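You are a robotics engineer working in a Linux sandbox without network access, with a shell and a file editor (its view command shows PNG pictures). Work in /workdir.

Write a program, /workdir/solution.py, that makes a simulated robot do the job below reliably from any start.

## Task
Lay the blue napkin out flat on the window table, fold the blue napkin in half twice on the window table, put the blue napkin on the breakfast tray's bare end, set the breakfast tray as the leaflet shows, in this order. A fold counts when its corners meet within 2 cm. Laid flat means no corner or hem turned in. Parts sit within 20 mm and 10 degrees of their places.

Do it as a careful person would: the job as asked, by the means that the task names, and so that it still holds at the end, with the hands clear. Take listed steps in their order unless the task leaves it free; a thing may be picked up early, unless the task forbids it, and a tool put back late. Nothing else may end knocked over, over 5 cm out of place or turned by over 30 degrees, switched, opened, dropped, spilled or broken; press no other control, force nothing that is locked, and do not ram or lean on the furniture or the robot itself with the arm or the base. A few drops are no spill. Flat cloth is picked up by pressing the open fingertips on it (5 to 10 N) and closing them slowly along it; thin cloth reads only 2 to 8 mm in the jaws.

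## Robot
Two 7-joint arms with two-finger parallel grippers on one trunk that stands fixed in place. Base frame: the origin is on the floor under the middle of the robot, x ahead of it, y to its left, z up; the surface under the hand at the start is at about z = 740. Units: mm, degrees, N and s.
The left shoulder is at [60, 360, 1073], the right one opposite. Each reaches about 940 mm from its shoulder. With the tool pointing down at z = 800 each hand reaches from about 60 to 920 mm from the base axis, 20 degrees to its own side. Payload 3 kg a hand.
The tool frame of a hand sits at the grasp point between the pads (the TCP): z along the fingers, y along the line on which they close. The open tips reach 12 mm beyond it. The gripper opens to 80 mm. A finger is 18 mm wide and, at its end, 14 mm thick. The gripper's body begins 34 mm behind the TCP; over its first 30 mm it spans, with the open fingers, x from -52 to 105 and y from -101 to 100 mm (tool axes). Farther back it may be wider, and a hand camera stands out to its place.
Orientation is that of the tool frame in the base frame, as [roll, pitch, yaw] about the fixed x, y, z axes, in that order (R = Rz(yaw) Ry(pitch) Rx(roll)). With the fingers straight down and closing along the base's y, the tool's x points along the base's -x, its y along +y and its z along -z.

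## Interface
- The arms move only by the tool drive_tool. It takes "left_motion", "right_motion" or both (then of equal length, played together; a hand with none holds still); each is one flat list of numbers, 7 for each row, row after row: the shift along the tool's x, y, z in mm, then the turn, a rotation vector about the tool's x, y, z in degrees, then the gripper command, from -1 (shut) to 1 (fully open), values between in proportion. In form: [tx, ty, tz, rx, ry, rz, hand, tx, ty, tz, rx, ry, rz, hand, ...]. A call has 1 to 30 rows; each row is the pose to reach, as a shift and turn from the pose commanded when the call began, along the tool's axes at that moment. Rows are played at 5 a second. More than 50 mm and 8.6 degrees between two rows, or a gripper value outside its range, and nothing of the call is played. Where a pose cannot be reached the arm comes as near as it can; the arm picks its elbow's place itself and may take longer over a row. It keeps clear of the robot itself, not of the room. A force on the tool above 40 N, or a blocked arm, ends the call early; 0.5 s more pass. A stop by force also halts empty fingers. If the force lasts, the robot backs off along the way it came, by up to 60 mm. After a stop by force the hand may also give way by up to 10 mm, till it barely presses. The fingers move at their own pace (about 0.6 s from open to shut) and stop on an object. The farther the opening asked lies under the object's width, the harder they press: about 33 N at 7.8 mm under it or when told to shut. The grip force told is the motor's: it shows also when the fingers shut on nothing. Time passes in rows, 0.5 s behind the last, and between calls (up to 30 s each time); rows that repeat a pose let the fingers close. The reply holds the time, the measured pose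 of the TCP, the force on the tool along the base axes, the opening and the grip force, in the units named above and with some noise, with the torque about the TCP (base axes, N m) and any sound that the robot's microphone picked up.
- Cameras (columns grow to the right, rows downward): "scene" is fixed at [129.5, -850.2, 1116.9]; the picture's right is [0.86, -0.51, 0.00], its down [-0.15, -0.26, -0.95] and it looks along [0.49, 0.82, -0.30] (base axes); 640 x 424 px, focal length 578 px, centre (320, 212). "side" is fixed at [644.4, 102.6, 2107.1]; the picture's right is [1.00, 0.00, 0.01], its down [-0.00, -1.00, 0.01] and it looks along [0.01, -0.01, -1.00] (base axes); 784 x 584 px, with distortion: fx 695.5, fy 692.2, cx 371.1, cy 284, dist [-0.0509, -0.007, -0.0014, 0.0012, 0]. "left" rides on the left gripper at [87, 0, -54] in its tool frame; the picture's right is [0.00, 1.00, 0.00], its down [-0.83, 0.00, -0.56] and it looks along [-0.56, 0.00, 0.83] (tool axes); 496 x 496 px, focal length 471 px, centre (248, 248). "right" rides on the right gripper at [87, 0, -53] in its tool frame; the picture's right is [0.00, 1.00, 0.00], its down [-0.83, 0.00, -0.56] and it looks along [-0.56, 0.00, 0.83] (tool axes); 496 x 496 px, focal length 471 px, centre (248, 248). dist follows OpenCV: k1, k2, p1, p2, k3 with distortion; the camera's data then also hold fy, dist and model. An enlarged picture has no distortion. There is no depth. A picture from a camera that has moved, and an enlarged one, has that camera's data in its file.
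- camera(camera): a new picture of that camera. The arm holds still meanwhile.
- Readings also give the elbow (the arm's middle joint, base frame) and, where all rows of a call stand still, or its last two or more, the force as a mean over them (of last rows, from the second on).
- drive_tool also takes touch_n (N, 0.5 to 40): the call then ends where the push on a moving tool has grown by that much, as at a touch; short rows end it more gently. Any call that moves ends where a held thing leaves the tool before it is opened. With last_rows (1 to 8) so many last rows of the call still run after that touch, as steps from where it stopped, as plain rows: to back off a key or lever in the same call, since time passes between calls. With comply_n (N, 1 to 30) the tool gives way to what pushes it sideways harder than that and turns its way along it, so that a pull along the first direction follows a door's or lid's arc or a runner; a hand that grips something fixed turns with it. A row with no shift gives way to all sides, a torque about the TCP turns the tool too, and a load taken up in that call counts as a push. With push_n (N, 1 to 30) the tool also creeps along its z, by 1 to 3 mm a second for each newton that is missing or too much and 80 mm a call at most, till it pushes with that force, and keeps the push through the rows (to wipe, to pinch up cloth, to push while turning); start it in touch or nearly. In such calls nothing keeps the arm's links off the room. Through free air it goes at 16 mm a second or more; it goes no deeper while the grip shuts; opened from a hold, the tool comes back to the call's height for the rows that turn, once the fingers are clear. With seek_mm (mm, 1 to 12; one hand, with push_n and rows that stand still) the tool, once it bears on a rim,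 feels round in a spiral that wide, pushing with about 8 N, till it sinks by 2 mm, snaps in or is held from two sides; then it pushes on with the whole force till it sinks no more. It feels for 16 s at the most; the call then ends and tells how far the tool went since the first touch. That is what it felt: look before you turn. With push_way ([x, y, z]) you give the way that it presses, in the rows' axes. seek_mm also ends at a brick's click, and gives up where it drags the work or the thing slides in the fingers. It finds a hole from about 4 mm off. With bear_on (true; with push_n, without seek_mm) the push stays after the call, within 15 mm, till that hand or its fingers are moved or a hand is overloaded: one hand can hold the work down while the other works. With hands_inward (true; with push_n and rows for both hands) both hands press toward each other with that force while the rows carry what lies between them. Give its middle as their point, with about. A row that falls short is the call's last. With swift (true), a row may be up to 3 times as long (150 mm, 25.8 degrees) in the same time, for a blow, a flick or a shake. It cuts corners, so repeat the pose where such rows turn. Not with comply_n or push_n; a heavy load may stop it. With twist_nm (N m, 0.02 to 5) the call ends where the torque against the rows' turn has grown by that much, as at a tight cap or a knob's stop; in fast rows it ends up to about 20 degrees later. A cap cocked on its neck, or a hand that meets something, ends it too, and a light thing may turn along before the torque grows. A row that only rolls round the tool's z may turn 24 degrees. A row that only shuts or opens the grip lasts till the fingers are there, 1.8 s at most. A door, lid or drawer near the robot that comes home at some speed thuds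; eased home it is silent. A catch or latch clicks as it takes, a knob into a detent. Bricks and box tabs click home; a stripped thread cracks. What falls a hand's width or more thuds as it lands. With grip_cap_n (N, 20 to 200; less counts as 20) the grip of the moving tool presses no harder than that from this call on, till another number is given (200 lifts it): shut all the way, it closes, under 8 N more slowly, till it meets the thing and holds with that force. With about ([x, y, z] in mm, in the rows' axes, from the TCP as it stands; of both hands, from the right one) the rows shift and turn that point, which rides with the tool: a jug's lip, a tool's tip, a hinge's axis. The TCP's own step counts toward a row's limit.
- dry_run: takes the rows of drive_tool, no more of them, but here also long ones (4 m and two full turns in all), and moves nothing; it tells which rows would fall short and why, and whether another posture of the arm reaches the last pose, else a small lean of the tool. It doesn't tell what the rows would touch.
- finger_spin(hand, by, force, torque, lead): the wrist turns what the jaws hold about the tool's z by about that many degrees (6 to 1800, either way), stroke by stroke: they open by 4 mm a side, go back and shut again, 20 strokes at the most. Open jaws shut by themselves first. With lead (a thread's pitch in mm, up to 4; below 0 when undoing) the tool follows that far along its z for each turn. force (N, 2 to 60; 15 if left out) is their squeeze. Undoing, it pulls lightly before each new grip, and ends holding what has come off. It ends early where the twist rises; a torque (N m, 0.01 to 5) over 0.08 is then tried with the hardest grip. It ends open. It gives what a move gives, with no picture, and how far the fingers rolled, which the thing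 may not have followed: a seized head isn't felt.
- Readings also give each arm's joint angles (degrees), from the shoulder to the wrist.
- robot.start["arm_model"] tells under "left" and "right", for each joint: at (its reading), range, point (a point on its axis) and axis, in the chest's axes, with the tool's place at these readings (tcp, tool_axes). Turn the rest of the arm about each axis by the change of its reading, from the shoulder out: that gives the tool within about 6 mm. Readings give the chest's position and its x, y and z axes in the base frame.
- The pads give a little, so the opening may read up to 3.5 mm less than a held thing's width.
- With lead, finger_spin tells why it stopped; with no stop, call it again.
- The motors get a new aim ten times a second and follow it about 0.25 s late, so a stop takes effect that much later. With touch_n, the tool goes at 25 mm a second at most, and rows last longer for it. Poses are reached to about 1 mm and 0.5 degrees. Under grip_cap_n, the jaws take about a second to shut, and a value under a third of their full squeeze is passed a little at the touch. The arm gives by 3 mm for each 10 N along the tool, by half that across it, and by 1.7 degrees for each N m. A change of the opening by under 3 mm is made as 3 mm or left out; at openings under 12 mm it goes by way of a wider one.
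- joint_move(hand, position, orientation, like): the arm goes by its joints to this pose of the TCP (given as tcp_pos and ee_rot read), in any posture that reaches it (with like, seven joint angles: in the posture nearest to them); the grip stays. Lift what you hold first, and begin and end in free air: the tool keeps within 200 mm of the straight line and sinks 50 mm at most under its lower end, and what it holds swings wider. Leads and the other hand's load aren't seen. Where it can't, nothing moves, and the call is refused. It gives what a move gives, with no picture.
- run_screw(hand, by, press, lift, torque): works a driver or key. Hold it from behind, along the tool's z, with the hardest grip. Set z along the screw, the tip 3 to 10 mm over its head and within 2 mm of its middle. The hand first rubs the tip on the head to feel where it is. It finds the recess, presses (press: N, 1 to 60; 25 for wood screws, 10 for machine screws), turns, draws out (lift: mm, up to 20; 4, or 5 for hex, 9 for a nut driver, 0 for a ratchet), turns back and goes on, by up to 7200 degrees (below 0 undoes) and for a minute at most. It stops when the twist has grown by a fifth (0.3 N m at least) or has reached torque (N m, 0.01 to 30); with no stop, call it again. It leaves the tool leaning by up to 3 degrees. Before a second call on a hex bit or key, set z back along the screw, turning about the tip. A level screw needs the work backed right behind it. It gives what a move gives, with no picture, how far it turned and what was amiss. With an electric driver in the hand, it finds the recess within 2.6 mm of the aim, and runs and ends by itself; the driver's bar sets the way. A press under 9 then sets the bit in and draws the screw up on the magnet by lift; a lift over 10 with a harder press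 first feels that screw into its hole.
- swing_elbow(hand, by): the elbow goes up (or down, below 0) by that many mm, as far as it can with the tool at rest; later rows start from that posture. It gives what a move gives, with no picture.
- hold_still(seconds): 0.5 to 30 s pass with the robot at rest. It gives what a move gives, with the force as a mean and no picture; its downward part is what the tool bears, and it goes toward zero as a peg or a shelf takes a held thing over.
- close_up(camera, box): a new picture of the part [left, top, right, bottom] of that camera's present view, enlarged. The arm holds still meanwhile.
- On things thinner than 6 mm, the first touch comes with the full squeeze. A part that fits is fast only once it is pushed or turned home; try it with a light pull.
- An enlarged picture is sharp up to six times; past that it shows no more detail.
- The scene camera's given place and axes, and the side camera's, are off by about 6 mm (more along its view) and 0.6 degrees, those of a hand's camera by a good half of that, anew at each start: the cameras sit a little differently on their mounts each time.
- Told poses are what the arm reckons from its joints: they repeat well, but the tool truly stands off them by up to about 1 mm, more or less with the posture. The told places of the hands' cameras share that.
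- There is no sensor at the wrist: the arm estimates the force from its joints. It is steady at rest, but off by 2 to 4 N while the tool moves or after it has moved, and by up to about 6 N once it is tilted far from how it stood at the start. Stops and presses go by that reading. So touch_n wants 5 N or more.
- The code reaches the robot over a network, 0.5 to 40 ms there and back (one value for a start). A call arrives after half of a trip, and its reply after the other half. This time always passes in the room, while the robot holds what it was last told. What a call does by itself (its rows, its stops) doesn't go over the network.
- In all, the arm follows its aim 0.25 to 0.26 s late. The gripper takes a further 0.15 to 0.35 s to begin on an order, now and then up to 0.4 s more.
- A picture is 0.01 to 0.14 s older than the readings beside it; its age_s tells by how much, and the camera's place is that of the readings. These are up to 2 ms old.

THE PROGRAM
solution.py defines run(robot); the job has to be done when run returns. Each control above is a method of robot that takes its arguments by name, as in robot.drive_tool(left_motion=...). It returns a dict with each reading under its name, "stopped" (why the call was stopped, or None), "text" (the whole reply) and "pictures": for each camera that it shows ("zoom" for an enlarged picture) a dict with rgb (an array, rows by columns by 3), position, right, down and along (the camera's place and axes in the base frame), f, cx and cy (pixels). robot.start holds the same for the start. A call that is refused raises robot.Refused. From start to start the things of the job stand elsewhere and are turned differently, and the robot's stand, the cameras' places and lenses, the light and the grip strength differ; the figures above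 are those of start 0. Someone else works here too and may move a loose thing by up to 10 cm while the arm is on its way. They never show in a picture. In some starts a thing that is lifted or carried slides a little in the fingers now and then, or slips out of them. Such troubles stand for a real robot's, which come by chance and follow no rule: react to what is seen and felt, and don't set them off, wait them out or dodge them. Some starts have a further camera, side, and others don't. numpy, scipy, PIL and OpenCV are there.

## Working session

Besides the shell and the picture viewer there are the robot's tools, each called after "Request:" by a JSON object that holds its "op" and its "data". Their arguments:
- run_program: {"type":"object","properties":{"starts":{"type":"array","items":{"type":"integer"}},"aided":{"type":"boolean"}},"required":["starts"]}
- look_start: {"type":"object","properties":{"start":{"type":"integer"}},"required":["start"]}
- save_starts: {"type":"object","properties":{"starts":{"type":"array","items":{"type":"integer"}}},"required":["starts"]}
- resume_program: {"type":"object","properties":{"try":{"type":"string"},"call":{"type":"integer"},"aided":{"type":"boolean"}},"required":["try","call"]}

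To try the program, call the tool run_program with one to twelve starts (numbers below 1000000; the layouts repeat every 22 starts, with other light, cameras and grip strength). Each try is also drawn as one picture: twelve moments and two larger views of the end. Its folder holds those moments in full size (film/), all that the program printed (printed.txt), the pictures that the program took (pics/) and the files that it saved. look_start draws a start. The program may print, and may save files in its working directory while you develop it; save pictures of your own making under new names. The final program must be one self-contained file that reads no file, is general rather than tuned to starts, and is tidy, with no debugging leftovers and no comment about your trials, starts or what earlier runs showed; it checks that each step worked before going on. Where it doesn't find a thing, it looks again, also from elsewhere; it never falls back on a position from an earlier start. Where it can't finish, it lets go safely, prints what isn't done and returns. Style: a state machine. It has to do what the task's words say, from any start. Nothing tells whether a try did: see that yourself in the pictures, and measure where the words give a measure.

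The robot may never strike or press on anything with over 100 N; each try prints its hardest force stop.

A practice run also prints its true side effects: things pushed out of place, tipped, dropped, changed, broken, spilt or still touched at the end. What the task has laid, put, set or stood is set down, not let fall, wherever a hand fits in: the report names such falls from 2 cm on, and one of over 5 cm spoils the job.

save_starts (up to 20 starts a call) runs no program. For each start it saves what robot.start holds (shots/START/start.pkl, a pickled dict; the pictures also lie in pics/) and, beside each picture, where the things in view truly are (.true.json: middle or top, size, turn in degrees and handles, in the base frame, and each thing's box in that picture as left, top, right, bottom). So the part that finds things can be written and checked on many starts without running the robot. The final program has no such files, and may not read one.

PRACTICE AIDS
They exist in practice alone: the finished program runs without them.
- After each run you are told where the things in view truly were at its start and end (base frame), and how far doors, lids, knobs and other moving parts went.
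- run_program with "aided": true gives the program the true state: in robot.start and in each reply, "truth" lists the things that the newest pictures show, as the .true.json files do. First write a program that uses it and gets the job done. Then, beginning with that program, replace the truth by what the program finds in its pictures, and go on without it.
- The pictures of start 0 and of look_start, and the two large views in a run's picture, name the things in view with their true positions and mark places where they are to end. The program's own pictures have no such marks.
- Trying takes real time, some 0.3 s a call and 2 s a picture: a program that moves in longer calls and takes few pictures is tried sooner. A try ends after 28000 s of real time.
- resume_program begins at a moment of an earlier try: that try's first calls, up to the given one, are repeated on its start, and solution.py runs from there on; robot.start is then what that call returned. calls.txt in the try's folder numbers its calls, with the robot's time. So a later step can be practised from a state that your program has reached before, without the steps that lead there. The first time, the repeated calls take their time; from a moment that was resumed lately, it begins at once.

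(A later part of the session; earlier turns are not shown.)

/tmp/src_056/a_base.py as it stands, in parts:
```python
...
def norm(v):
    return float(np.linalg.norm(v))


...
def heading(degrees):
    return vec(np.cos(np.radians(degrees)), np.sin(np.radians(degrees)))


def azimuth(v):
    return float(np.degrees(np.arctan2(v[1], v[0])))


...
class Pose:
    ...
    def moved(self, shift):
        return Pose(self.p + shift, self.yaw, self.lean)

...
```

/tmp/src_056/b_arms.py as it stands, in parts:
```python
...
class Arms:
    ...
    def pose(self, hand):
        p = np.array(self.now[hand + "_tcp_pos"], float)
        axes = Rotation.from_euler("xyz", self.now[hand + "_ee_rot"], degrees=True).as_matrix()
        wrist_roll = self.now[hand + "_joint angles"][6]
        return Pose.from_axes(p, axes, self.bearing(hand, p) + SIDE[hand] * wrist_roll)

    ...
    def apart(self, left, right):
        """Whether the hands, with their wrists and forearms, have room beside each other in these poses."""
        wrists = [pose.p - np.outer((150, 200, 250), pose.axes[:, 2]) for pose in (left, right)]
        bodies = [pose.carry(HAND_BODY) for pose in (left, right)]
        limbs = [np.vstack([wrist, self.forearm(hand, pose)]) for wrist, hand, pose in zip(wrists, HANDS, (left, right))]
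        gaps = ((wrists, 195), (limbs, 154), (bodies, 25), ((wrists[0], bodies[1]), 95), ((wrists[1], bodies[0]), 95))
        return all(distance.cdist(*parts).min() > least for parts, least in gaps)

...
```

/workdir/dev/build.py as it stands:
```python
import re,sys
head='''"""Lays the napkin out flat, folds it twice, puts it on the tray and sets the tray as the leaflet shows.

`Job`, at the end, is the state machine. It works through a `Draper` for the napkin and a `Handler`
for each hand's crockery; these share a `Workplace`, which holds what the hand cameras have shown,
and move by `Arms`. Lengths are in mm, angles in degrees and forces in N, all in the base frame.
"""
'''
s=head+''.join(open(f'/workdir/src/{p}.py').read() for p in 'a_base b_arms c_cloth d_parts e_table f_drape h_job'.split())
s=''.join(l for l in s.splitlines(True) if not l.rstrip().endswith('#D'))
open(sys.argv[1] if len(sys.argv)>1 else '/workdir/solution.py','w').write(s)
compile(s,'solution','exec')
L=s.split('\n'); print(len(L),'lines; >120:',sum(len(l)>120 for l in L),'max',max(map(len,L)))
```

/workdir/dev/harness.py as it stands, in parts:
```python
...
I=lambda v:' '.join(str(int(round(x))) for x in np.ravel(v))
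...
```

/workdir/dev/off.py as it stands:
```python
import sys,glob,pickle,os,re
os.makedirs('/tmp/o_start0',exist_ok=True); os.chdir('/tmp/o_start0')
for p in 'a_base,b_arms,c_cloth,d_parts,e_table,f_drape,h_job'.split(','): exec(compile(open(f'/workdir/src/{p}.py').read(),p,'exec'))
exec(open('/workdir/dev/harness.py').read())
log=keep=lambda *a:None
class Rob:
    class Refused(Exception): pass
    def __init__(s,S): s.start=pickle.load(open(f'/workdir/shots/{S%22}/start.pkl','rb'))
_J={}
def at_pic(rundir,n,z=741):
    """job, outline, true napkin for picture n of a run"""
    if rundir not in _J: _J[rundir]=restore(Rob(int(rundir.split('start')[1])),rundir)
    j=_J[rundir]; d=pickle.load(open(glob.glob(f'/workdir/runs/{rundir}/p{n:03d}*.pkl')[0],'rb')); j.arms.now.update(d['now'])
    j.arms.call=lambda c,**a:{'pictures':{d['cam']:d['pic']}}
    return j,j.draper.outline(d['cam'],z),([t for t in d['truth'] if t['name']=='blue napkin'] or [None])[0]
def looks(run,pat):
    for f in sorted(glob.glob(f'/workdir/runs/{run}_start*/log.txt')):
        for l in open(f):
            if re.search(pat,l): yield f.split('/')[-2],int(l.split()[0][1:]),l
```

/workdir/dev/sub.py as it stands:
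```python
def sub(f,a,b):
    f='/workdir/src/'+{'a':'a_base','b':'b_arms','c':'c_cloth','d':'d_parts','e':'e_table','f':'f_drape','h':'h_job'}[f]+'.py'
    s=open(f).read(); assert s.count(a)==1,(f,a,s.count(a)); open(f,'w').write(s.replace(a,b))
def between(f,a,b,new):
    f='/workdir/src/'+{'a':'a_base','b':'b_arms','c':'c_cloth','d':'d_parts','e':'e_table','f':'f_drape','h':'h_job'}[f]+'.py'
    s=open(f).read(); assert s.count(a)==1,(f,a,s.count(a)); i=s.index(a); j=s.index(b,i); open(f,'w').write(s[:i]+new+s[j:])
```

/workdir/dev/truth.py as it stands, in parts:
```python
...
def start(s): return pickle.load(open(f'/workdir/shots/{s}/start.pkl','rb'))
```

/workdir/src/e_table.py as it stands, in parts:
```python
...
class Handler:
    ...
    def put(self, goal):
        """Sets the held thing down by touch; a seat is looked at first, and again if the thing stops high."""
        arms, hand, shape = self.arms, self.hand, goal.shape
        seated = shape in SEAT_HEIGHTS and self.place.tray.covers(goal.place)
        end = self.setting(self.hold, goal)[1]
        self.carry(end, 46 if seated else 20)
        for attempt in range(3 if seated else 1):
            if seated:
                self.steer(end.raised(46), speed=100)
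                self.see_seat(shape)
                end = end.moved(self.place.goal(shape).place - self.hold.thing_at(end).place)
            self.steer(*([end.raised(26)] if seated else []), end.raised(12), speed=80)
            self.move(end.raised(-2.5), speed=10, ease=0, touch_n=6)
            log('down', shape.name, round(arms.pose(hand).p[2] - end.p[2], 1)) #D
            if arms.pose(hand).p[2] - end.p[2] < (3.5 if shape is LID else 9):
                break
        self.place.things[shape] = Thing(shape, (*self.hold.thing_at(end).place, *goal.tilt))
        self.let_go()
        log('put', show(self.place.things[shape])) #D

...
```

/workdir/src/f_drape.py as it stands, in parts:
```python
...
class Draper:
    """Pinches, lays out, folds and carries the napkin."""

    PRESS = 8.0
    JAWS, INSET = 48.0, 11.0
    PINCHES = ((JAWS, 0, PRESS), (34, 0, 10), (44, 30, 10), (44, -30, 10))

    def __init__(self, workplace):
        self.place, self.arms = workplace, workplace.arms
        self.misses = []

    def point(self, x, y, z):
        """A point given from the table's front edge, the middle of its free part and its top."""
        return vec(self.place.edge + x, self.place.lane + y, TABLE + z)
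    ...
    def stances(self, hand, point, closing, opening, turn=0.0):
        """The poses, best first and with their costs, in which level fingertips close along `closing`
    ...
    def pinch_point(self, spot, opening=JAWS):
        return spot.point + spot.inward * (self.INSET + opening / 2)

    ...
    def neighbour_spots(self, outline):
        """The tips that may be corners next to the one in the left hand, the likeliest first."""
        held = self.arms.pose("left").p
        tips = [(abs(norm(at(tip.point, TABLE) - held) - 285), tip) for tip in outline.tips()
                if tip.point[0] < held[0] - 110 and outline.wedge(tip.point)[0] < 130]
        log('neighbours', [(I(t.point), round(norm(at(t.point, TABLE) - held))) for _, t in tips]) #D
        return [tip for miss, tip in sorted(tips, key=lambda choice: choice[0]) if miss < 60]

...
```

```bash
cd /workdir; cat > /tmp/t6.py <<'E'
exec(open('/workdir/dev/off.py').read())
for run in '050 051 052 053 054 056 057'.split():
  for f in sorted(glob.glob(f'/workdir/runs/{run}_start*/log.txt')):
    L=[l for l in open(f) if 'NOTE' not in l]; rd=f.split('/')[-2]
    for i,l in enumerate(L):
        if ' neighbours ' in l and ' opened ' in L[i-1] and 'SETBACK' in L[i+1]:
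            try: j,o,t=at_pic(rd,int(l.split()[0][1:]))
            except Exception as e: print('x',e); continue
            d=j.draper; sp=d.neighbour_spots(o)
            if not sp: continue
            s=sp[0]; T=np.array(t['own_corners']); out=[]
            left=j.arms.pose('left')
            for skew in(0,30,-30,45,-45,60,-60):
                sk=Spot(s.point+s.inward*abs(skew)/6,heading(azimuth(s.inward)+skew))
                st=d.stances('right',d.pinch_point(sk,44),sk.inward,44,50); st0=d.stances('right',d.pinch_point(sk,44),sk.inward,44,0)
                out.append(f"{skew}:{len(st0)}/{len(st)}/{sum(j.arms.apart(left,p) for _,p in st)}/{sum(j.arms.apart(left.moved(vec(10,45,35)),p) for _,p in st)}")
            print(rd,I(s.point),'in',round(azimuth(s.inward)),'true corner off',round(np.hypot(*(T[:,:2]-s.point).T).min()),'d',round(norm(at(s.point,740)-left.p)),' '.join(out))
E
python /tmp/t6.py
```

```text
051_start16 574 245 in -16 true corner off 4 d 291 0:3/3/3/3 30:0/0/0/0 -30:15/5/5/5 45:0/0/0/0 -45:15/5/5/5 60:0/0/0/0 -60:21/10/10/10
053_start82 689 205 in 4 true corner off 5 d 245 0:0/0/0/0 30:0/0/0/0 -30:0/0/0/0 45:0/0/0/0 -45:0/0/0/0 60:0/0/0/0 -60:4/0/0/0
053_start82 690 156 in 10 true corner off 3 d 266 0:0/0/0/0 30:0/0/0/0 -30:0/0/0/0 45:0/0/0/0 -45:1/1/1/1 60:0/0/0/0 -60:9/2/2/2
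053_start82 661 242 in -13 true corner off 4 d 245 0:0/0/0/0 30:0/0/0/0 -30:3/0/0/0 45:0/0/0/0 -45:4/0/0/0 60:0/0/0/0 -60:4/0/0/0
054_start236 698 115 in 30 true corner off 5 d 284 0:0/0/0/0 30:0/0/0/0 -30:0/0/0/0 45:2/2/2/2 -45:0/0/0/0 60:5/0/0/0 -60:2/2/2/2
054_start236 659 191 in 12 true corner off 6 d 259 0:0/0/0/0 30:0/0/0/0 -30:0/0/0/0 45:0/0/0/0 -45:1/1/1/1 60:0/0/0/0 -60:9/2/2/2
056_start258 629 276 in -18 true corner off 5 d 234 0:0/0/0/0 30:0/0/0/0 -30:3/0/0/0 45:0/0/0/0 -45:4/0/0/0 60:0/0/0/0 -60:4/0/0/0
056_start258 638 257 in -15 true corner off 3 d 241 0:0/0/0/0 30:0/0/0/0 -30:4/0/0/0 45:0/0/0/0 -45:5/0/0/0 60:0/0/0/0 -60:5/0/0/0
057_start301 647 246 in -17 true corner off 3 d 231 0:0/0/0/0 30:0/0/0/0 -30:4/0/0/0 45:0/0/0/0 -45:5/0/0/0 60:0/0/0/0 -60:5/0/0/0
057_start301 665 168 in 16 true corner off 5 d 254 0:0/0/0/0 30:0/0/0/0 -30:0/0/0/0 45:0/0/0/0 -45:2/2/2/2 60:0/0/0/0 -60:3/3/3/3
057_start302 693 165 in 13 true corner off 8 d 260 0:0/0/0/0 30:0/0/0/0 -30:0/0/0/0 45:0/0/0/0 -45:0/0/0/0 60:0/0/0/0 -60:7/1/1/1
```

```bash
cd /workdir; python - <<'E'
exec(open('/workdir/dev/sub.py').read())
sub('f','(44, 30, 10), (44, -30, 10))','(44, 30, 10), (44, -30, 10), (44, -52, 10))')
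E
python dev/build.py /tmp/s.py; python - <<'E'
import ast,re,collections
src=open('/tmp/s.py').read(); t=ast.parse(src)
loads=collections.Counter()
for n in ast.walk(t):
    if isinstance(n,ast.Name) and isinstance(n.ctx,ast.Load): loads[n.id]+=1
    if isinstance(n,ast.Attribute) and isinstance(n.ctx,ast.Load): loads[n.attr]+=1
for n in ast.walk(t):
    if isinstance(n,(ast.FunctionDef,ast.ClassDef)) and not loads[n.name] and not n.name.startswith('__'): print('unused def',n.name)
    if isinstance(n,ast.Attribute) and isinstance(n.ctx,ast.Store) and not loads[n.attr]: print('unused attr',n.attr)
    if isinstance(n,ast.Name) and isinstance(n.ctx,ast.Store) and not loads[n.id] and n.id!='_': print('unused name',n.id,n.lineno)
    if isinstance(n,(ast.Import,ast.ImportFrom)):
        for a in n.names:
            if not loads[(a.asname or a.name).split('.')[0]]: print('unused import',a.name)
for f in ast.walk(t):
    if isinstance(f,ast.FunctionDef):
        st={n.id for n in ast.walk(f) if isinstance(n,ast.Name) and isinstance(n.ctx,ast.Store)}|{a.arg for a in f.args.args}
        ld={n.id for n in ast.walk(f) if isinstance(n,ast.Name) and isinstance(n.ctx,ast.Load)}
        u=st-ld-{'_','self'}
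        if u: print('unused local',f.name,u)
import builtins
defined=set(dir(builtins))|{n.id for n in ast.walk(t) if isinstance(n,ast.Name) and isinstance(n.ctx,ast.Store)}|{n.name for n in ast.walk(t) if isinstance(n,(ast.FunctionDef,ast.ClassDef))}|{a.arg for n in ast.walk(t) if isinstance(n,ast.arguments) for a in n.args+n.kwonlyargs+[x for x in(n.vararg,n.kwarg) if x]}|{(a.asname or a.name).split('.')[0] for n in ast.walk(t) if isinstance(n,(ast.Import,ast.ImportFrom)) for a in n.names}|{n.name for n in ast.walk(t) if isinstance(n,ast.ExceptHandler)}
print('undefined',{n.id for n in ast.walk(t) if isinstance(n,ast.Name)}-defined)
E
cat src/a_base.py
```

```text
2061 lines; >120: 46 max 150
unused local put {'attempt'}
undefined set()
import itertools
from collections import Counter, namedtuple
from functools import cached_property

import cv2
import numpy as np
from scipy import ndimage, optimize
from scipy.spatial import distance
from scipy.spatial.transform import Rotation

HANDS = ("left", "right")
SIDE = {"left": 1.0, "right": -1.0}
OTHER = {"left": "right", "right": "left"}
TABLE = 740.0


class Setback(Exception):
    """A step has not come out as it should."""


# ---------------------------------------------------------------- geometry

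def vec(*values):
    return np.array(values, float)


def norm(v):
    return float(np.linalg.norm(v))


def unit(v):
    return np.asarray(v, float) / max(norm(v), 1e-9)


def units(vectors):
    return vectors / (np.linalg.norm(vectors, axis=-1, keepdims=True) + 1e-9)


def heading(degrees):
    return vec(np.cos(np.radians(degrees)), np.sin(np.radians(degrees)))


def azimuth(v):
    return float(np.degrees(np.arctan2(v[1], v[0])))


def across(v):
    return vec(-v[1], v[0])


def wrap(angle, period=360.0):
    return (angle + period / 2) % period - period / 2


def at(xy, z):
    return vec(xy[0], xy[1], z)


def ramp(values, low, high):
    return np.clip((values - low) / (high - low), 0, 1)


def ring(xy, radius, z, count=16):
    angles = np.linspace(0, 2 * np.pi, count, endpoint=False)
    return np.c_[xy[0] + radius * np.cos(angles), xy[1] + radius * np.sin(angles), np.full(count, z)]


def block(xs, ys, zs):
    return np.array(list(itertools.product(xs, ys, zs)), float)


def spin(degrees):
    c, s = heading(degrees)
    return np.array([(c, -s, 0), (s, c, 0), (0, 0, 1)])


def slope(direction):
    """The angle of a unit vector from the vertical, as a horizontal vector."""
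    return unit(direction[:2]) * np.degrees(np.arccos(np.clip(direction[2], -1, 1)))


class Pose:
    """A hand pose: the fingers point down, roll by `yaw` about the vertical (0: they
    close along y, the camera is on the robot's side) and then lean by |lean| degrees
    toward the horizontal direction `lean`."""

    DOWN = np.diag([-1.0, 1.0, -1.0])

    def __init__(self, p, yaw=0.0, lean=(0.0, 0.0)):
        self.p = np.array(p, float)
        self.yaw = float(yaw)
        self.lean = np.array(lean, float)

    @staticmethod
    def swing(lean):
        return Rotation.from_rotvec([lean[1], -lean[0], 0.0], degrees=True).as_matrix()

    @classmethod
    def from_axes(cls, p, axes, near_yaw):
        lean = -slope(-axes[:, 2])
        yaw = azimuth(-(cls.swing(lean).T @ axes)[:, 0])
        return cls(p, near_yaw + wrap(yaw - near_yaw), lean)

    @cached_property
    def axes(self):
        return self.swing(self.lean) @ spin(self.yaw) @ self.DOWN

    def carry(self, points):
        """Points of the tool frame in the base frame."""
        return self.p + points @ self.axes.T

    def moved(self, shift):
        return Pose(self.p + shift, self.yaw, self.lean)

    def raised(self, height):
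        return self.moved(vec(0, 0, height))

    def placed(self, p):
        return Pose(p, self.yaw, self.lean)

    def toward(self, other, t):
        return Pose(self.p + (other.p - self.p) * t, self.yaw + (other.yaw - self.yaw) * t,
                    self.lean + (other.lean - self.lean) * t)


def climb(score, start, steps, rounds=5, count=150):
    """The arguments near `start` with the highest score, by a narrowing random search
    that begins with the rows of `steps` as its strides."""
    random = np.random.default_rng(0)
    offset, scatter = np.zeros(len(steps)), np.eye(len(steps))
    for size in [4 * count] + [count] * (rounds - 1):
        tries = np.vstack([offset, random.multivariate_normal(offset, scatter, size)])
        scores = score(start + tries @ steps)
        leaders = tries[np.argsort(-scores)[:count // 10]]
        scatter = 0.25 * scatter + 0.75 * np.cov(leaders.T)
        offset = leaders[0]
    return start + offset @ steps, float(scores.max())


# ---------------------------------------------------------------- pictures

def disc(radius):
    return cv2.getStructuringElement(cv2.MORPH_ELLIPSE, (2 * radius + 1, 2 * radius + 1))


def lookup(image, pixels):
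    return cv2.remap(image, np.ascontiguousarray(pixels, np.float32), None, cv2.INTER_LINEAR)


def largest_patch(mask):
    labels, _ = ndimage.label(mask)
    return labels == 1 + np.argmax(np.bincount(labels.ravel(), minlength=2)[1:])


class View:
    """A picture, the model of the camera that took it, and its colours and edges."""

    def __init__(self, picture, shift=0.0):
        self.rgb = picture["rgb"]
        self.origin = np.array(picture["position"], float) + shift
        self.axes = np.array([picture["right"], picture["down"], picture["along"]], float)
        self.focal = float(picture["f"])
        self.centre = vec(picture["cx"], picture["cy"]) - 0.5
        self.size = vec(self.rgb.shape[1], self.rgb.shape[0])
        self.free = np.ones(self.rgb.shape[:2], np.float32)
        red, green, blue = cv2.split(np.log(cv2.GaussianBlur(self.rgb.astype(np.float32), (0, 0), 0.7) + 6))
        warm, pale = red - green, green - blue
        self.colours = {
            "yellow": ramp(pale - warm, 0.18, 0.36),
            "brown": ramp(warm, 0.2, 0.3) * ramp(pale, 0.3, 0.42) * ramp(pale - warm, 0.42, 0.28),
            "white": ramp(np.abs(warm + pale), 0.44, 0.24),
            "blue": ramp(-warm - pale, -0.05, 0.2),
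            "red": ramp(warm - pale, 0.0, 0.1),
            "cork": ramp(pale - warm, 0.0, 0.1),
        }
        self.channels = cv2.merge([(red + green + blue) / 3, 1.5 * warm, 1.5 * pale])
        self.fields = {}

    def pixels(self, points):
        local = (np.asarray(points, float) - self.origin) @ self.axes.T
        return local[..., :2] / np.maximum(local[..., 2:], 1.0) * self.focal + self.centre

    def scale(self, point):
        """Pixels to the millimetre at that point."""
        return self.focal / norm(point - self.origin)

    def hide(self, body):
        """Leaves out the part of the picture that a convex body (a cloud of points) covers."""
        if ((body - self.origin) @ self.axes[2]).min() > 20:
            cv2.fillConvexPoly(self.free, cv2.convexHull(self.pixels(body).astype(np.int32)), 0.0)

    def field(self, blur):
        """Each pixel's edge direction, as a doubled angle, scaled to 1 on the crest of an edge."""
        if blur not in self.fields:
            smooth = cv2.GaussianBlur(self.channels, (0, 0), 0.7)
            du, dv = (cv2.Sobel(smooth, cv2.CV_32F, *order) / 8 for order in ((1, 0), (0, 1)))
            crest = cv2.dilate((du * du + dv * dv).sum(2), disc(2)) + 0.02 ** 2
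            field = cv2.merge([(du * du - dv * dv).sum(2) / crest, (2 * du * dv).sum(2) / crest])
            self.fields[blur] = cv2.GaussianBlur(field, (0, 0), blur) * np.float32(np.hypot(1, blur))
        return self.fields[blur]

    def edge_match(self, points, normals, blur):
        """How well each row of outline points lies on edges of the picture. The normals are
        those of the planes through the camera that touch the outline there."""
        pixels = self.pixels(points)
        u, v = np.moveaxis(units(normals @ self.axes[:2].T), -1, 0)
        field, free = lookup(self.field(blur), pixels), lookup(self.free, pixels) * normals.any(-1)
        match = field[..., 0] * (u * u - v * v) + field[..., 1] * 2 * u * v
        return (match * free).sum(1) / np.maximum(free.sum(1), 0.5 * free.shape[1])

    def colour_match(self, points, colour):
        pixels = self.pixels(points)
        free = lookup(self.free, pixels)
        return (lookup(self.colours[colour], pixels) * free).sum(1) / np.maximum(free.sum(1), 0.4 * free.shape[1])


class TopView:
    """A picture redrawn as seen from above on a level surface; rows run along x, columns along y."""

    def __init__(self, view, low, high, z, cell=1.0):
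        self.low, self.cell = np.array(low, float), cell
        self.xy = np.moveaxis(np.mgrid[low[0]:high[0]:cell, low[1]:high[1]:cell], 0, -1)
        self.pixels = view.pixels(np.dstack([self.xy, np.full(self.xy.shape[:2], z)]))
        self.seen = self.sample(view.free) > 0.99

    def sample(self, image):
        return lookup(image, self.pixels)

    def value(self, grid, xy):
        index = (np.atleast_2d(xy) - self.low) / self.cell
        return ndimage.map_coordinates(grid.astype(np.float32), np.moveaxis(index, -1, 0), order=0)
```

```bash
cd /workdir; cat src/d_parts.py
```

```text
# ---------------------------------------------------------------- seeing the crockery

class Shape:
    """A round thing. `profile` is its outside as (radius, height) from foot to top, `arcs` its
    sharp edges as (radius, height, degrees in sight, weight), `sides` the heights between which its
    outline shows and `paints` its colours as (radius, height, colour)."""

    def __init__(self, name, profile, arcs, sides, paints, topples=False):
        self.name, self.paints, self.topples = name, paints, topples
        self.profile = np.array(profile, float)
        self.radius, self.height = self.profile.max(0)
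        self.level = max(h for r, h in profile if r == self.radius)
        self.arcs = np.array([(r, h, np.radians(a)) for r, h, span, count in arcs
                              for a in np.linspace(-span / 2, span / 2, count, endpoint=False)]).reshape(-1, 3)
        self.sides = []
        for (r0, h0), (r1, h1) in zip(profile, profile[1:]):
            if sides[0] <= h0 and h1 <= sides[1]:
                count = int(np.hypot(r1 - r0, h1 - h0) / 4.5) + 1
                self.sides += [(r0 + (r1 - r0) * t, h0 + (h1 - h0) * t, *unit(vec(h1 - h0, r0 - r1)), sign)
                               for t in (np.arange(count) + 0.5) / count for sign in (-1, 1)]
        self.sides = np.array(self.sides).reshape(-1, 5)

    def standing(self, xy, floor):
        return Thing(self, (xy[0], xy[1], floor + self.level, 0, 0))

    def lying(self, xy, floor, toward):
        return Thing(self, (xy[0], xy[1], floor + self.radius, *(90 * heading(toward))))

    def match(self, view, states, blur):
        """Scores states (the middle of the widest level and the tilt vector, one a row) against a picture."""
        tilt = np.radians(np.hypot(states[:, 3], states[:, 4]))[:, None]
        up = np.c_[units(states[:, 3:]) * np.sin(tilt), np.cos(tilt)][:, None]
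        foot = states[:, None, :3] - up * self.level
        camera = view.origin - foot
        above = (camera * up).sum(-1)
        front = units(camera - up * above[..., None])
        away, side = (camera * front).sum(-1), np.cross(up, front)

        def outward(angle):
            return front * np.cos(angle)[..., None] + side * np.sin(angle)[..., None]

        def point(r, h, angle):
            return foot + outward(angle) * np.reshape(r, (-1, 1)) + up * np.reshape(h, (-1, 1))

        r, h, angle = self.arcs.T
        on_arcs = point(r, h, angle)
        arc_normals = np.cross(on_arcs - view.origin, outward(angle + np.pi / 2))
        r, h, out, rise, sign = self.sides.T
        cosine = (out * r + rise * (h - above)) / (out * away)
        angle = sign * np.arccos(np.clip(cosine, -1, 1))
        side_normals = (outward(angle) * out[:, None] + up * rise[:, None]) * (np.abs(cosine) < 1)[..., None]
        edges = view.edge_match(np.hstack([on_arcs, point(r, h, angle)]), np.hstack([arc_normals, side_normals]), blur)
        around = np.linspace(0, 2 * np.pi, 10, endpoint=False)
        colours = np.mean([view.colour_match(point(r, h, around), colour) for r, h, colour in self.paints], 0)
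        return edges * (0.1 + 0.9 * ramp(colours, 0.1, 0.7))

    def fit(self, view, start, play=4.0, sink=7.0, tilting=14.0, earlier=()):
        """The thing near the state `start`: about `play` mm aside, `sink` mm higher or lower. It keeps the
        tilt of that state unless another fits clearly better. Any `earlier` pictures have to agree."""
        start, views = np.array(start, float), (view, *earlier)
        scale, ray = view.scale(start[:3]), unit(start[:3] - view.origin)
        aside, lying = unit(np.cross(ray, view.axes[1])), norm(start[3:]) > 60
        usual, leeway = (94, 5) if lying else (norm(start[3:]), 2.5 * tilting)
        steps = np.zeros((5, 5))
        steps[:3, :3] = aside * play, np.cross(ray, aside) * play, ray * sink * 0.7
        steps[3:, 3:] = (8 * unit(across(start[3:])), 3 * unit(start[3:])) if lying else np.eye(2) * tilting

        def settle(state, steps, count):
            for blur, share in ((round(1.0 * scale, 1), 1.0), (round(0.5 * scale, 1), 0.6), (0.6, 0.2)):
                def score(states):
                    astray = (np.maximum(0, np.abs(states[:, 2] - start[2]) - sink)
                              + np.maximum(0, np.abs(np.hypot(*states[:, 3:].T) - usual) - leeway))
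                    return np.mean([self.match(seen, states, max(blur, 0.9 * bool(earlier))) for seen in views], 0) - 0.03 * astray

                narrowed = steps * np.where(np.arange(len(steps)) < 2, share ** 2, share)[:, None]
                state, best = climb(score, state, narrowed, count=count)
            return Thing(self, state, best, views)

        if lying:
            flipped = (*Thing(self, start).at_height(self.height - self.level), *-start[3:])
            return max((settle(np.array(state), steps, 150) for state in (start, flipped)), key=lambda thing: thing.score)
        found = plain = settle(start, steps[:3], 80)
        if tilting and len(self.arcs) and plain.score < 0.62:
            for state in (plain.state, start):
                tilted = settle(state, steps, 200)
                if tilted.score > max(found.score, plain.score + 0.05):
                    found = tilted
        return found

    def search(self, view, low, high, floor, **limits):
        """The likeliest fits among what stands, or else lies, on about the level `floor` in the given area."""
        grid = np.mgrid[low[0]:high[0]:4.0, low[1]:high[1]:4.0].reshape(2, -1).T
        tint, found = cv2.blur(view.colours[self.paints[-1][2]], (9, 9)), []
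        postures = [[self.standing((0, 0), floor)], [self.lying((0, 0), floor, toward) for toward in range(0, 360, 30)]]
        for models in postures[:1 + self.topples]:
            places = np.pad(grid, ((0, 0), (0, 3)))
            places = places[lookup(tint, view.pixels(places[None, :, :3] + models[0].place))[0] > 0.3]
            if len(places) == 0 or any(thing.score > 0.55 for thing in found):
                break
            blur = round(2 * view.scale(places.mean(0)[:3] + models[0].place))
            scores = np.concatenate([self.match(view, places + model.state, blur) for model in models])
            states = np.vstack([places + model.state for model in models])[np.argsort(-scores)]
            for _ in range(3):
                if len(states):
                    found.append(self.fit(view, states[0], **limits))
                    states = states[np.hypot(*(states[:, :2] - states[0, :2]).T) > 30]
        return [thing for thing in found if thing.score > 0.35]


class Thing:
    """A shape at a place, and the pictures that show it there."""

    def __init__(self, shape, state, score=1.0, views=()):
        self.shape, self.state, self.score, self.views = shape, np.array(state, float), score, views
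        self.place, self.tilt = self.state[:3], self.state[3:]
        self.axes = Pose.swing(-self.tilt)
        self.up = self.axes[:, 2]

    def is_lying(self):
        return norm(self.tilt) > 60

    def at_height(self, h):
        return self.place + self.up * (h - self.shape.level)

    def points(self):
        local = np.vstack([ring((0, 0), r, h - self.shape.level) for r, h in self.shape.profile])
        return self.place + local @ self.axes.T

    def gap(self, points):
        """The distance from the nearest of the points to the cylinder around the thing."""
        local = (points - self.at_height(self.shape.height / 2)) @ self.axes
        wide, high = np.hypot(local[:, 0], local[:, 1]) - self.shape.radius, np.abs(local[:, 2]) - self.shape.height / 2
        return float((np.hypot(np.maximum(wide, 0), np.maximum(high, 0)) + np.minimum(np.maximum(wide, high), 0)).min())


EGG_PROFILE = [(21 * np.cos(a), 23 + (31 if a > 0 else 23) * np.sin(a)) for a in np.radians(np.arange(-90, 91, 6))]
BOWL = Shape("bowl", [(28, 0), (28, 8), (42, 19), (47.5, 31), (52.5, 61)],
             [(52.5, 61, 360, 48), (49.2, 61, 360, 48)], (31, 61), [(51.3, 61, "blue"), (35, 61, "white")])
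CUP = Shape("egg cup", [(21, 0), (21, 3), (11, 8), (11, 14), (21, 26), (24, 42)],
            [(24, 42, 360, 30), (21, 42, 360, 36), (21, 1.5, 150, 14)], (26, 42), [(22.5, 42, "white"), (13, 42, "white")], True)
EGG = Shape("egg", EGG_PROFILE, [], (5, 52), [(16, 23, "brown"), (8, 30, "brown")], True)
POT = Shape("butter pot", [(25, 0), (25, 40)],
            [(24.8, 39.5, 360, 28), (20.3, 40, 360, 42), (25, 0, 150, 10)], (0, 40), [(12, 40, "yellow"), (22.7, 40, "yellow")], True)
LID = Shape("lid", [(19, 0), (19, 6), (26, 6), (26, 9), (6.5, 15), (8.5, 18), (8.5, 27), (5, 30)],
            [(26.2, 9, 360, 42), (8.5, 27, 360, 20), (5, 30, 360, 12)], (18, 27), [(21, 10, "yellow"), (13, 13, "yellow")])
BIG_MAT, *SMALL_MATS = (Shape("mat", [(r, 0), (r, 1)], [(r, 0.5, 360, 48)], (0, 0),
                              [(r + 6, 0, "red"), (r - 6, 0, "cork")]) for r in (40, 28, 26))
LEAFLET = (BOWL, CUP, EGG, POT, LID)
PARTNER = {CUP: EGG, EGG: CUP, POT: LID, LID: POT}
SEAT_HEIGHTS = {EGG: 19.0, LID: 34.0}


def tell_apart(choices):
    """One fit or none from each list, so that no two share a place and the sum of scores is highest."""
    def worth(things):
        crowded = any(norm(a.place[:2] - b.place[:2]) < 0.6 * (a.shape.radius + b.shape.radius)
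                      for a, b in itertools.combinations(things, 2))
        return -1 if crowded else sum(thing.score for thing in things)

    picks = ([thing for thing in pick if thing] for pick in itertools.product(*(fits + [None] for fits in choices)))
    return {thing.shape: thing for thing in max(picks, key=worth)}


class Tray:
    """The tray's rim as a rectangle; `along` runs from its bare end to the mats, and places
    on it are given from the middle of the rim at the bare end."""

    FLOOR, RIM = TABLE + 7, TABLE + 20

    def __init__(self, view):
        top = TopView(view, (450, -100), (1050, 850), self.RIM, cell=2.0)
        red = (cv2.blur(top.sample(view.colours["red"]), (3, 3)) > 0.5) & top.seen
        dim = top.sample(view.channels[..., 0])
        lit = cv2.morphologyEx((dim > np.percentile(dim[top.seen], 90) - 0.45).astype(np.uint8), cv2.MORPH_CLOSE, disc(2))
        mask = largest_patch(cv2.morphologyEx((red & (lit == 0)).astype(np.uint8), cv2.MORPH_OPEN, disc(1)))
        if mask.sum() < 4000:
            raise Setback("the tray is not in sight")
        corners = cv2.boxPoints(cv2.minAreaRect(top.xy[mask].astype(np.float32))).astype(float)
        short, long = sorted((corners[1] - corners[0], corners[2] - corners[1]), key=norm)
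        self.centre, self.length, self.width = corners.mean(0), norm(long), norm(short)
        self.along = unit(long) * np.sign(long[0])
        self.low, self.high = corners.min(0), corners.max(0)

    def point(self, local):
        return self.centre + self.along * (local[0] - self.length / 2) + across(self.along) * local[1]

    def local(self, xy):
        return vec((xy - self.centre) @ self.along + self.length / 2, (xy - self.centre) @ across(self.along))

    def covers(self, xy):
        along, aside = self.local(xy[:2])
        return bool(0 < along < self.length and abs(aside) < self.width / 2)

    def rim_gap(self, points):
        """The distance from the nearest of the points to the rim."""
        local = (points[:, :2] - self.centre) @ np.array([self.along, across(self.along)]).T
        outside = (np.abs(local) - (self.length / 2, self.width / 2)).max(1)
        return float(np.hypot(np.maximum(0, np.abs(outside + 6) - 6), np.maximum(0, points[:, 2] - self.RIM)).min())
```

```bash
cd /workdir; cp -r src /tmp/src_057; python - <<'E'
exec(open('/workdir/dev/sub.py').read())
sub('e','for attempt in range(3 if seated else 1):','for _ in range(3 if seated else 1):')
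E
cat > dev/wrap.py <<'E'
import ast,tokenize,io,glob
LIM=120
def wrap(src):
    left=[]
    while True:
        L=src.split('\n'); long=[i for i,l in enumerate(L) if len(l)>LIM and not l.endswith('#D') and l not in left]
        if not long: return src,left
        i=long[0]; stack=[]; cands=[]; prev=None
        for t in tokenize.generate_tokens(io.StringIO(src).readline):
            if t.start[0]>i+1: break
            if t.start[0]==i+1 and stack and prev and prev.end[0]==i+1 and t.start[1]<=LIM+1:
                rank=0 if t.string=='for' else 1 if t.string in('if','and','or') else 2 if prev.string==',' else 3 if t.string in '+-' and t.start[1]>prev.end[1] and L[i][t.end[1]]==' ' else None
                if rank is not None and t.string.strip() and stack[-1]+len(L[i])-t.start[1]<=LIM and t.start[1]-stack[-1]>12:
                    cands.append((len(stack),rank,-t.start[1],stack[-1]))
            if t.string in('(','[','{'): stack.append(t.end[1])
            elif t.string in(')',']','}'): stack.pop()
            prev=t
        if not cands: left.append(L[i]); continue
        d,_,c,ind=min(cands); c=-c
        new=L[:i]+[L[i][:c].rstrip(),' '*ind+L[i][c:]]+L[i+1:]
        assert ast.dump(ast.parse('\n'.join(new)))==ast.dump(ast.parse(src))
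        print(new[i]); print(new[i+1]); src='\n'.join(new)
for f in sorted(glob.glob('/workdir/src/*.py')):
    s,left=wrap(open(f).read()); open(f,'w').write(s)
    for l in left: print('LEFT',f[-12:],l)
E
python dev/wrap.py
```

```text
FINGER_EDGE = np.array([(7.2, 13, 11.2), (7.2, 0, 11.2), (5.3, 0, 12.2), (2.0, 0, 12.6), (1.7, 0, 10.7),
                        (-2.5, 0, 12.6),
                       [(x, y, z) for x,
                        z in ((50, -50), (70, -50), (80, -43), (90, -36), (98, -47), (105, -57), (84, -72))
        pieces = [(a + (b - a) * t + vec(0, self.width(hand) / 2, 0), b - a)
                  for a, b in zip(FINGER_EDGE, FINGER_EDGE[1:])
        bend = np.arccos(np.clip((self.FOREARM ** 2 + back @ back
                                  - self.UPPER_ARM ** 2) / (2 * self.FOREARM * norm(back)), -1, 1))
        limbs = [np.vstack([wrist, self.forearm(hand, pose)])
                 for wrist, hand, pose in zip(wrists, HANDS, (left, right))]
        like = (turn - 5, 35, 10, 140, -135, 70, 85) if level else (turn, 0, 0, 115, 0, 65,
                                                                    SIDE[hand] * pose.yaw + turn)
        slopes = (cv2.Sobel(self.blueness, cv2.CV_32F, 0, 1)
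                  + 1j * cv2.Sobel(self.blueness, cv2.CV_32F, 1, 0))[self.mask]
        self.margins = np.array([[self.margin(outline, corner, *(-way[:, None] * self.axes)[::order])
                                  for order in (1, -1)]
        return vec(*(np.median(extreme(local[:, axis], lines, np.unique(lines)))
                     for extreme in (ndimage.minimum, ndimage.maximum)))
        return (self.whole and self.size.min() > CLOTH - 10 and min(self.sides) > CLOTH - 22 - leeway
                and self.dent < 14 + leeway
                    return np.mean([self.match(seen, states, max(blur, 0.9 * bool(earlier))) for seen in views],
                                   0) - 0.03 * astray
            return max((settle(np.array(state), steps, 150) for state in (start, flipped)),
                       key=lambda thing: thing.score)
            [(24, 42, 360, 30), (21, 42, 360, 36), (21, 1.5, 150, 14)], (26, 42),
            [(22.5, 42, "white"), (13, 42, "white")], True)
            [(24.8, 39.5, 360, 28), (20.3, 40, 360, 42), (25, 0, 150, 10)], (0, 40),
            [(12, 40, "yellow"), (22.7, 40, "yellow")], True)
            [(26.2, 9, 360, 42), (8.5, 27, 360, 20), (5, 30, 360, 12)], (18, 27),
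            [(21, 10, "yellow"), (13, 13, "yellow")])
        lit = cv2.morphologyEx((dim > np.percentile(dim[top.seen], 90) - 0.45).astype(np.uint8), cv2.MORPH_CLOSE,
                               disc(2))
            if not low or not self.arms.move({hand: [pose.placed(at(pose.p, TABLE + 230))]
                                              for hand, pose in low.items()}):
        floor = np.where(body[:, 0] < self.edge - 12, 0,
                         TABLE + np.where(body[:, 1] < self.middle - 165, self.BOARD, 8))
        big, *smalls = (shape.search(view, zone.low, zone.high, Tray.FLOOR, sink=0.5, tilting=0)
                        for shape in (BIG_MAT, *SMALL_MATS))
                fits += [fit for floor in floors
                         for fit in shape.search(view, zone.low, zone.high, floor) if fit.score > least]
                self.things[PARTNER[shape]] = PARTNER[shape].standing(found[shape].place,
                                                                      self.floor(found[shape].place))
        rivals = self.others(thing.shape, PARTNER.get(thing.shape)) + [seen for seen in self.mirages
                                                                       if seen.shape is thing.shape]
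                 if spot[1] < self.tray.low[1] - 75
                 and all(norm(spot - other.place[:2]) > 115 for other in self.others(thing.shape))]
        return Thing(self.thing.shape,
                     (*(pose.p + turn @ (self.thing.place - self.pose.p)), *slope(turn @ self.thing.up)))
            local = Pose(at(radial * grip.radius, height - thing.shape.level), yaw,
                         heading(yaw) * slant - radial * grip.wall)
        return min(((self.awkwardness(pose, goal) + 0.01 * abs(change), pose) for pose, change in poses),
                   key=lambda choice: choice[0])
            doubt = sum(norm(pose.axes - failed.axes) < 0.5 and norm(pose.p - failed.p) < 30
                        for failed in self.failures)
            if min(self.place.clearance(pose, [self.arms.width(self.hand)], self.place.others(), hold.thing_at(pose))
                   for pose in way) > 10:
        self.inward = {hand: np.clip(-SIDE[hand] * forearms[hand] - 28, -17, 6 * (0 < self.half < 100))
                       for hand in hands}
            if arms.reachable(hand, pressed) and all(arms.can_roll(hand, Pose(pose.p, yaw + turn + play))
                                                     for play in (-15, 15)):
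        rows = {hand: [arms.pose(hand).moved(shifts[hand] * (opening - width) / 2) for width in widths]
                for hand in poses}
            route = [Pose(at(here.p + (20, 0, 0), TABLE + 420), here.yaw, (0, 10 * SIDE[holder])),
                     Pose(self.point(40, 0, 400), route[0].yaw)] + route
                choices += [(reach + 40 * (along @ right_side > 0),
                             Spot(start + along * reach + hem.inward * 10, -along))
        return [spot for _, spot in sorted(choices, key=lambda choice: -choice[0])
                if spot.point[0] > self.place.edge + 20]
            for cost, pose in self.stances(hand, self.pinch_point(spot), spot.inward, self.JAWS,
                                           wrap(90 - azimuth(along))):
        self.carry([pair.station(self.point(x, 0, z)) for x, z in ((-55, 335), (-55, 170), (125, 100), (303, 28))],
                   speed=170)
        rows = {hand: [arms.pose(hand).moved(ways[end] * (i + 1) / count) for i in range(count)]
                for hand, end in ends.items()}
            return [Pose(at(goal + (sheet.centre - goal) * (1 - t) ** ease + spin(angle * t)[:2, :2] @ offset,
                            end.p[2]),
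        rows = {hand: [pose.moved(arms.pose(hand).p - poses[0].p) for pose in poses[1:]]
                for hand, poses in courses.items()}
                self.pat(hand, sheet.centre + (half - (8, inset)) * (1, SIDE[hand]) @ sheet.axes, [across(sheet.along)],
                         74)
            self.pat(hand, sheet.centre + (half - (15, 18)) * (-1, SIDE[hand]) @ sheet.axes,
                     [across(sheet.along), sheet.along], 0)
        self.place.approach({hand: Pose(self.point(40, 190 * SIDE[hand] * (len(hands) - 1), 250), -60 * SIDE[hand])
                             for hand in hands}, 44)
            if not (arms.swing(hand, entry, level=True)
                    or arms.swing(hand, entry.moved(vec(20, 30 * SIDE[hand], 30)), level=True)):
        self.carry([clamp.station(*stop) for stop in ((-10, 40, 75), (20, 150, 50, 7), (30, 220, 28, 7), (40, 345, 0))],
                   ease=2)
            depths, asides = np.transpose([self.see_corner(hand, mark + (25, 0)) - mark
                                           for hand, mark in zip(HANDS, marks)])
        self.carry([clamp.station(*stop)
                    for stop in ((-10, 35, 75), (20, 120, 50, 12), (15, 190, 22, 12), (-50, 195, 0))], 150)
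```

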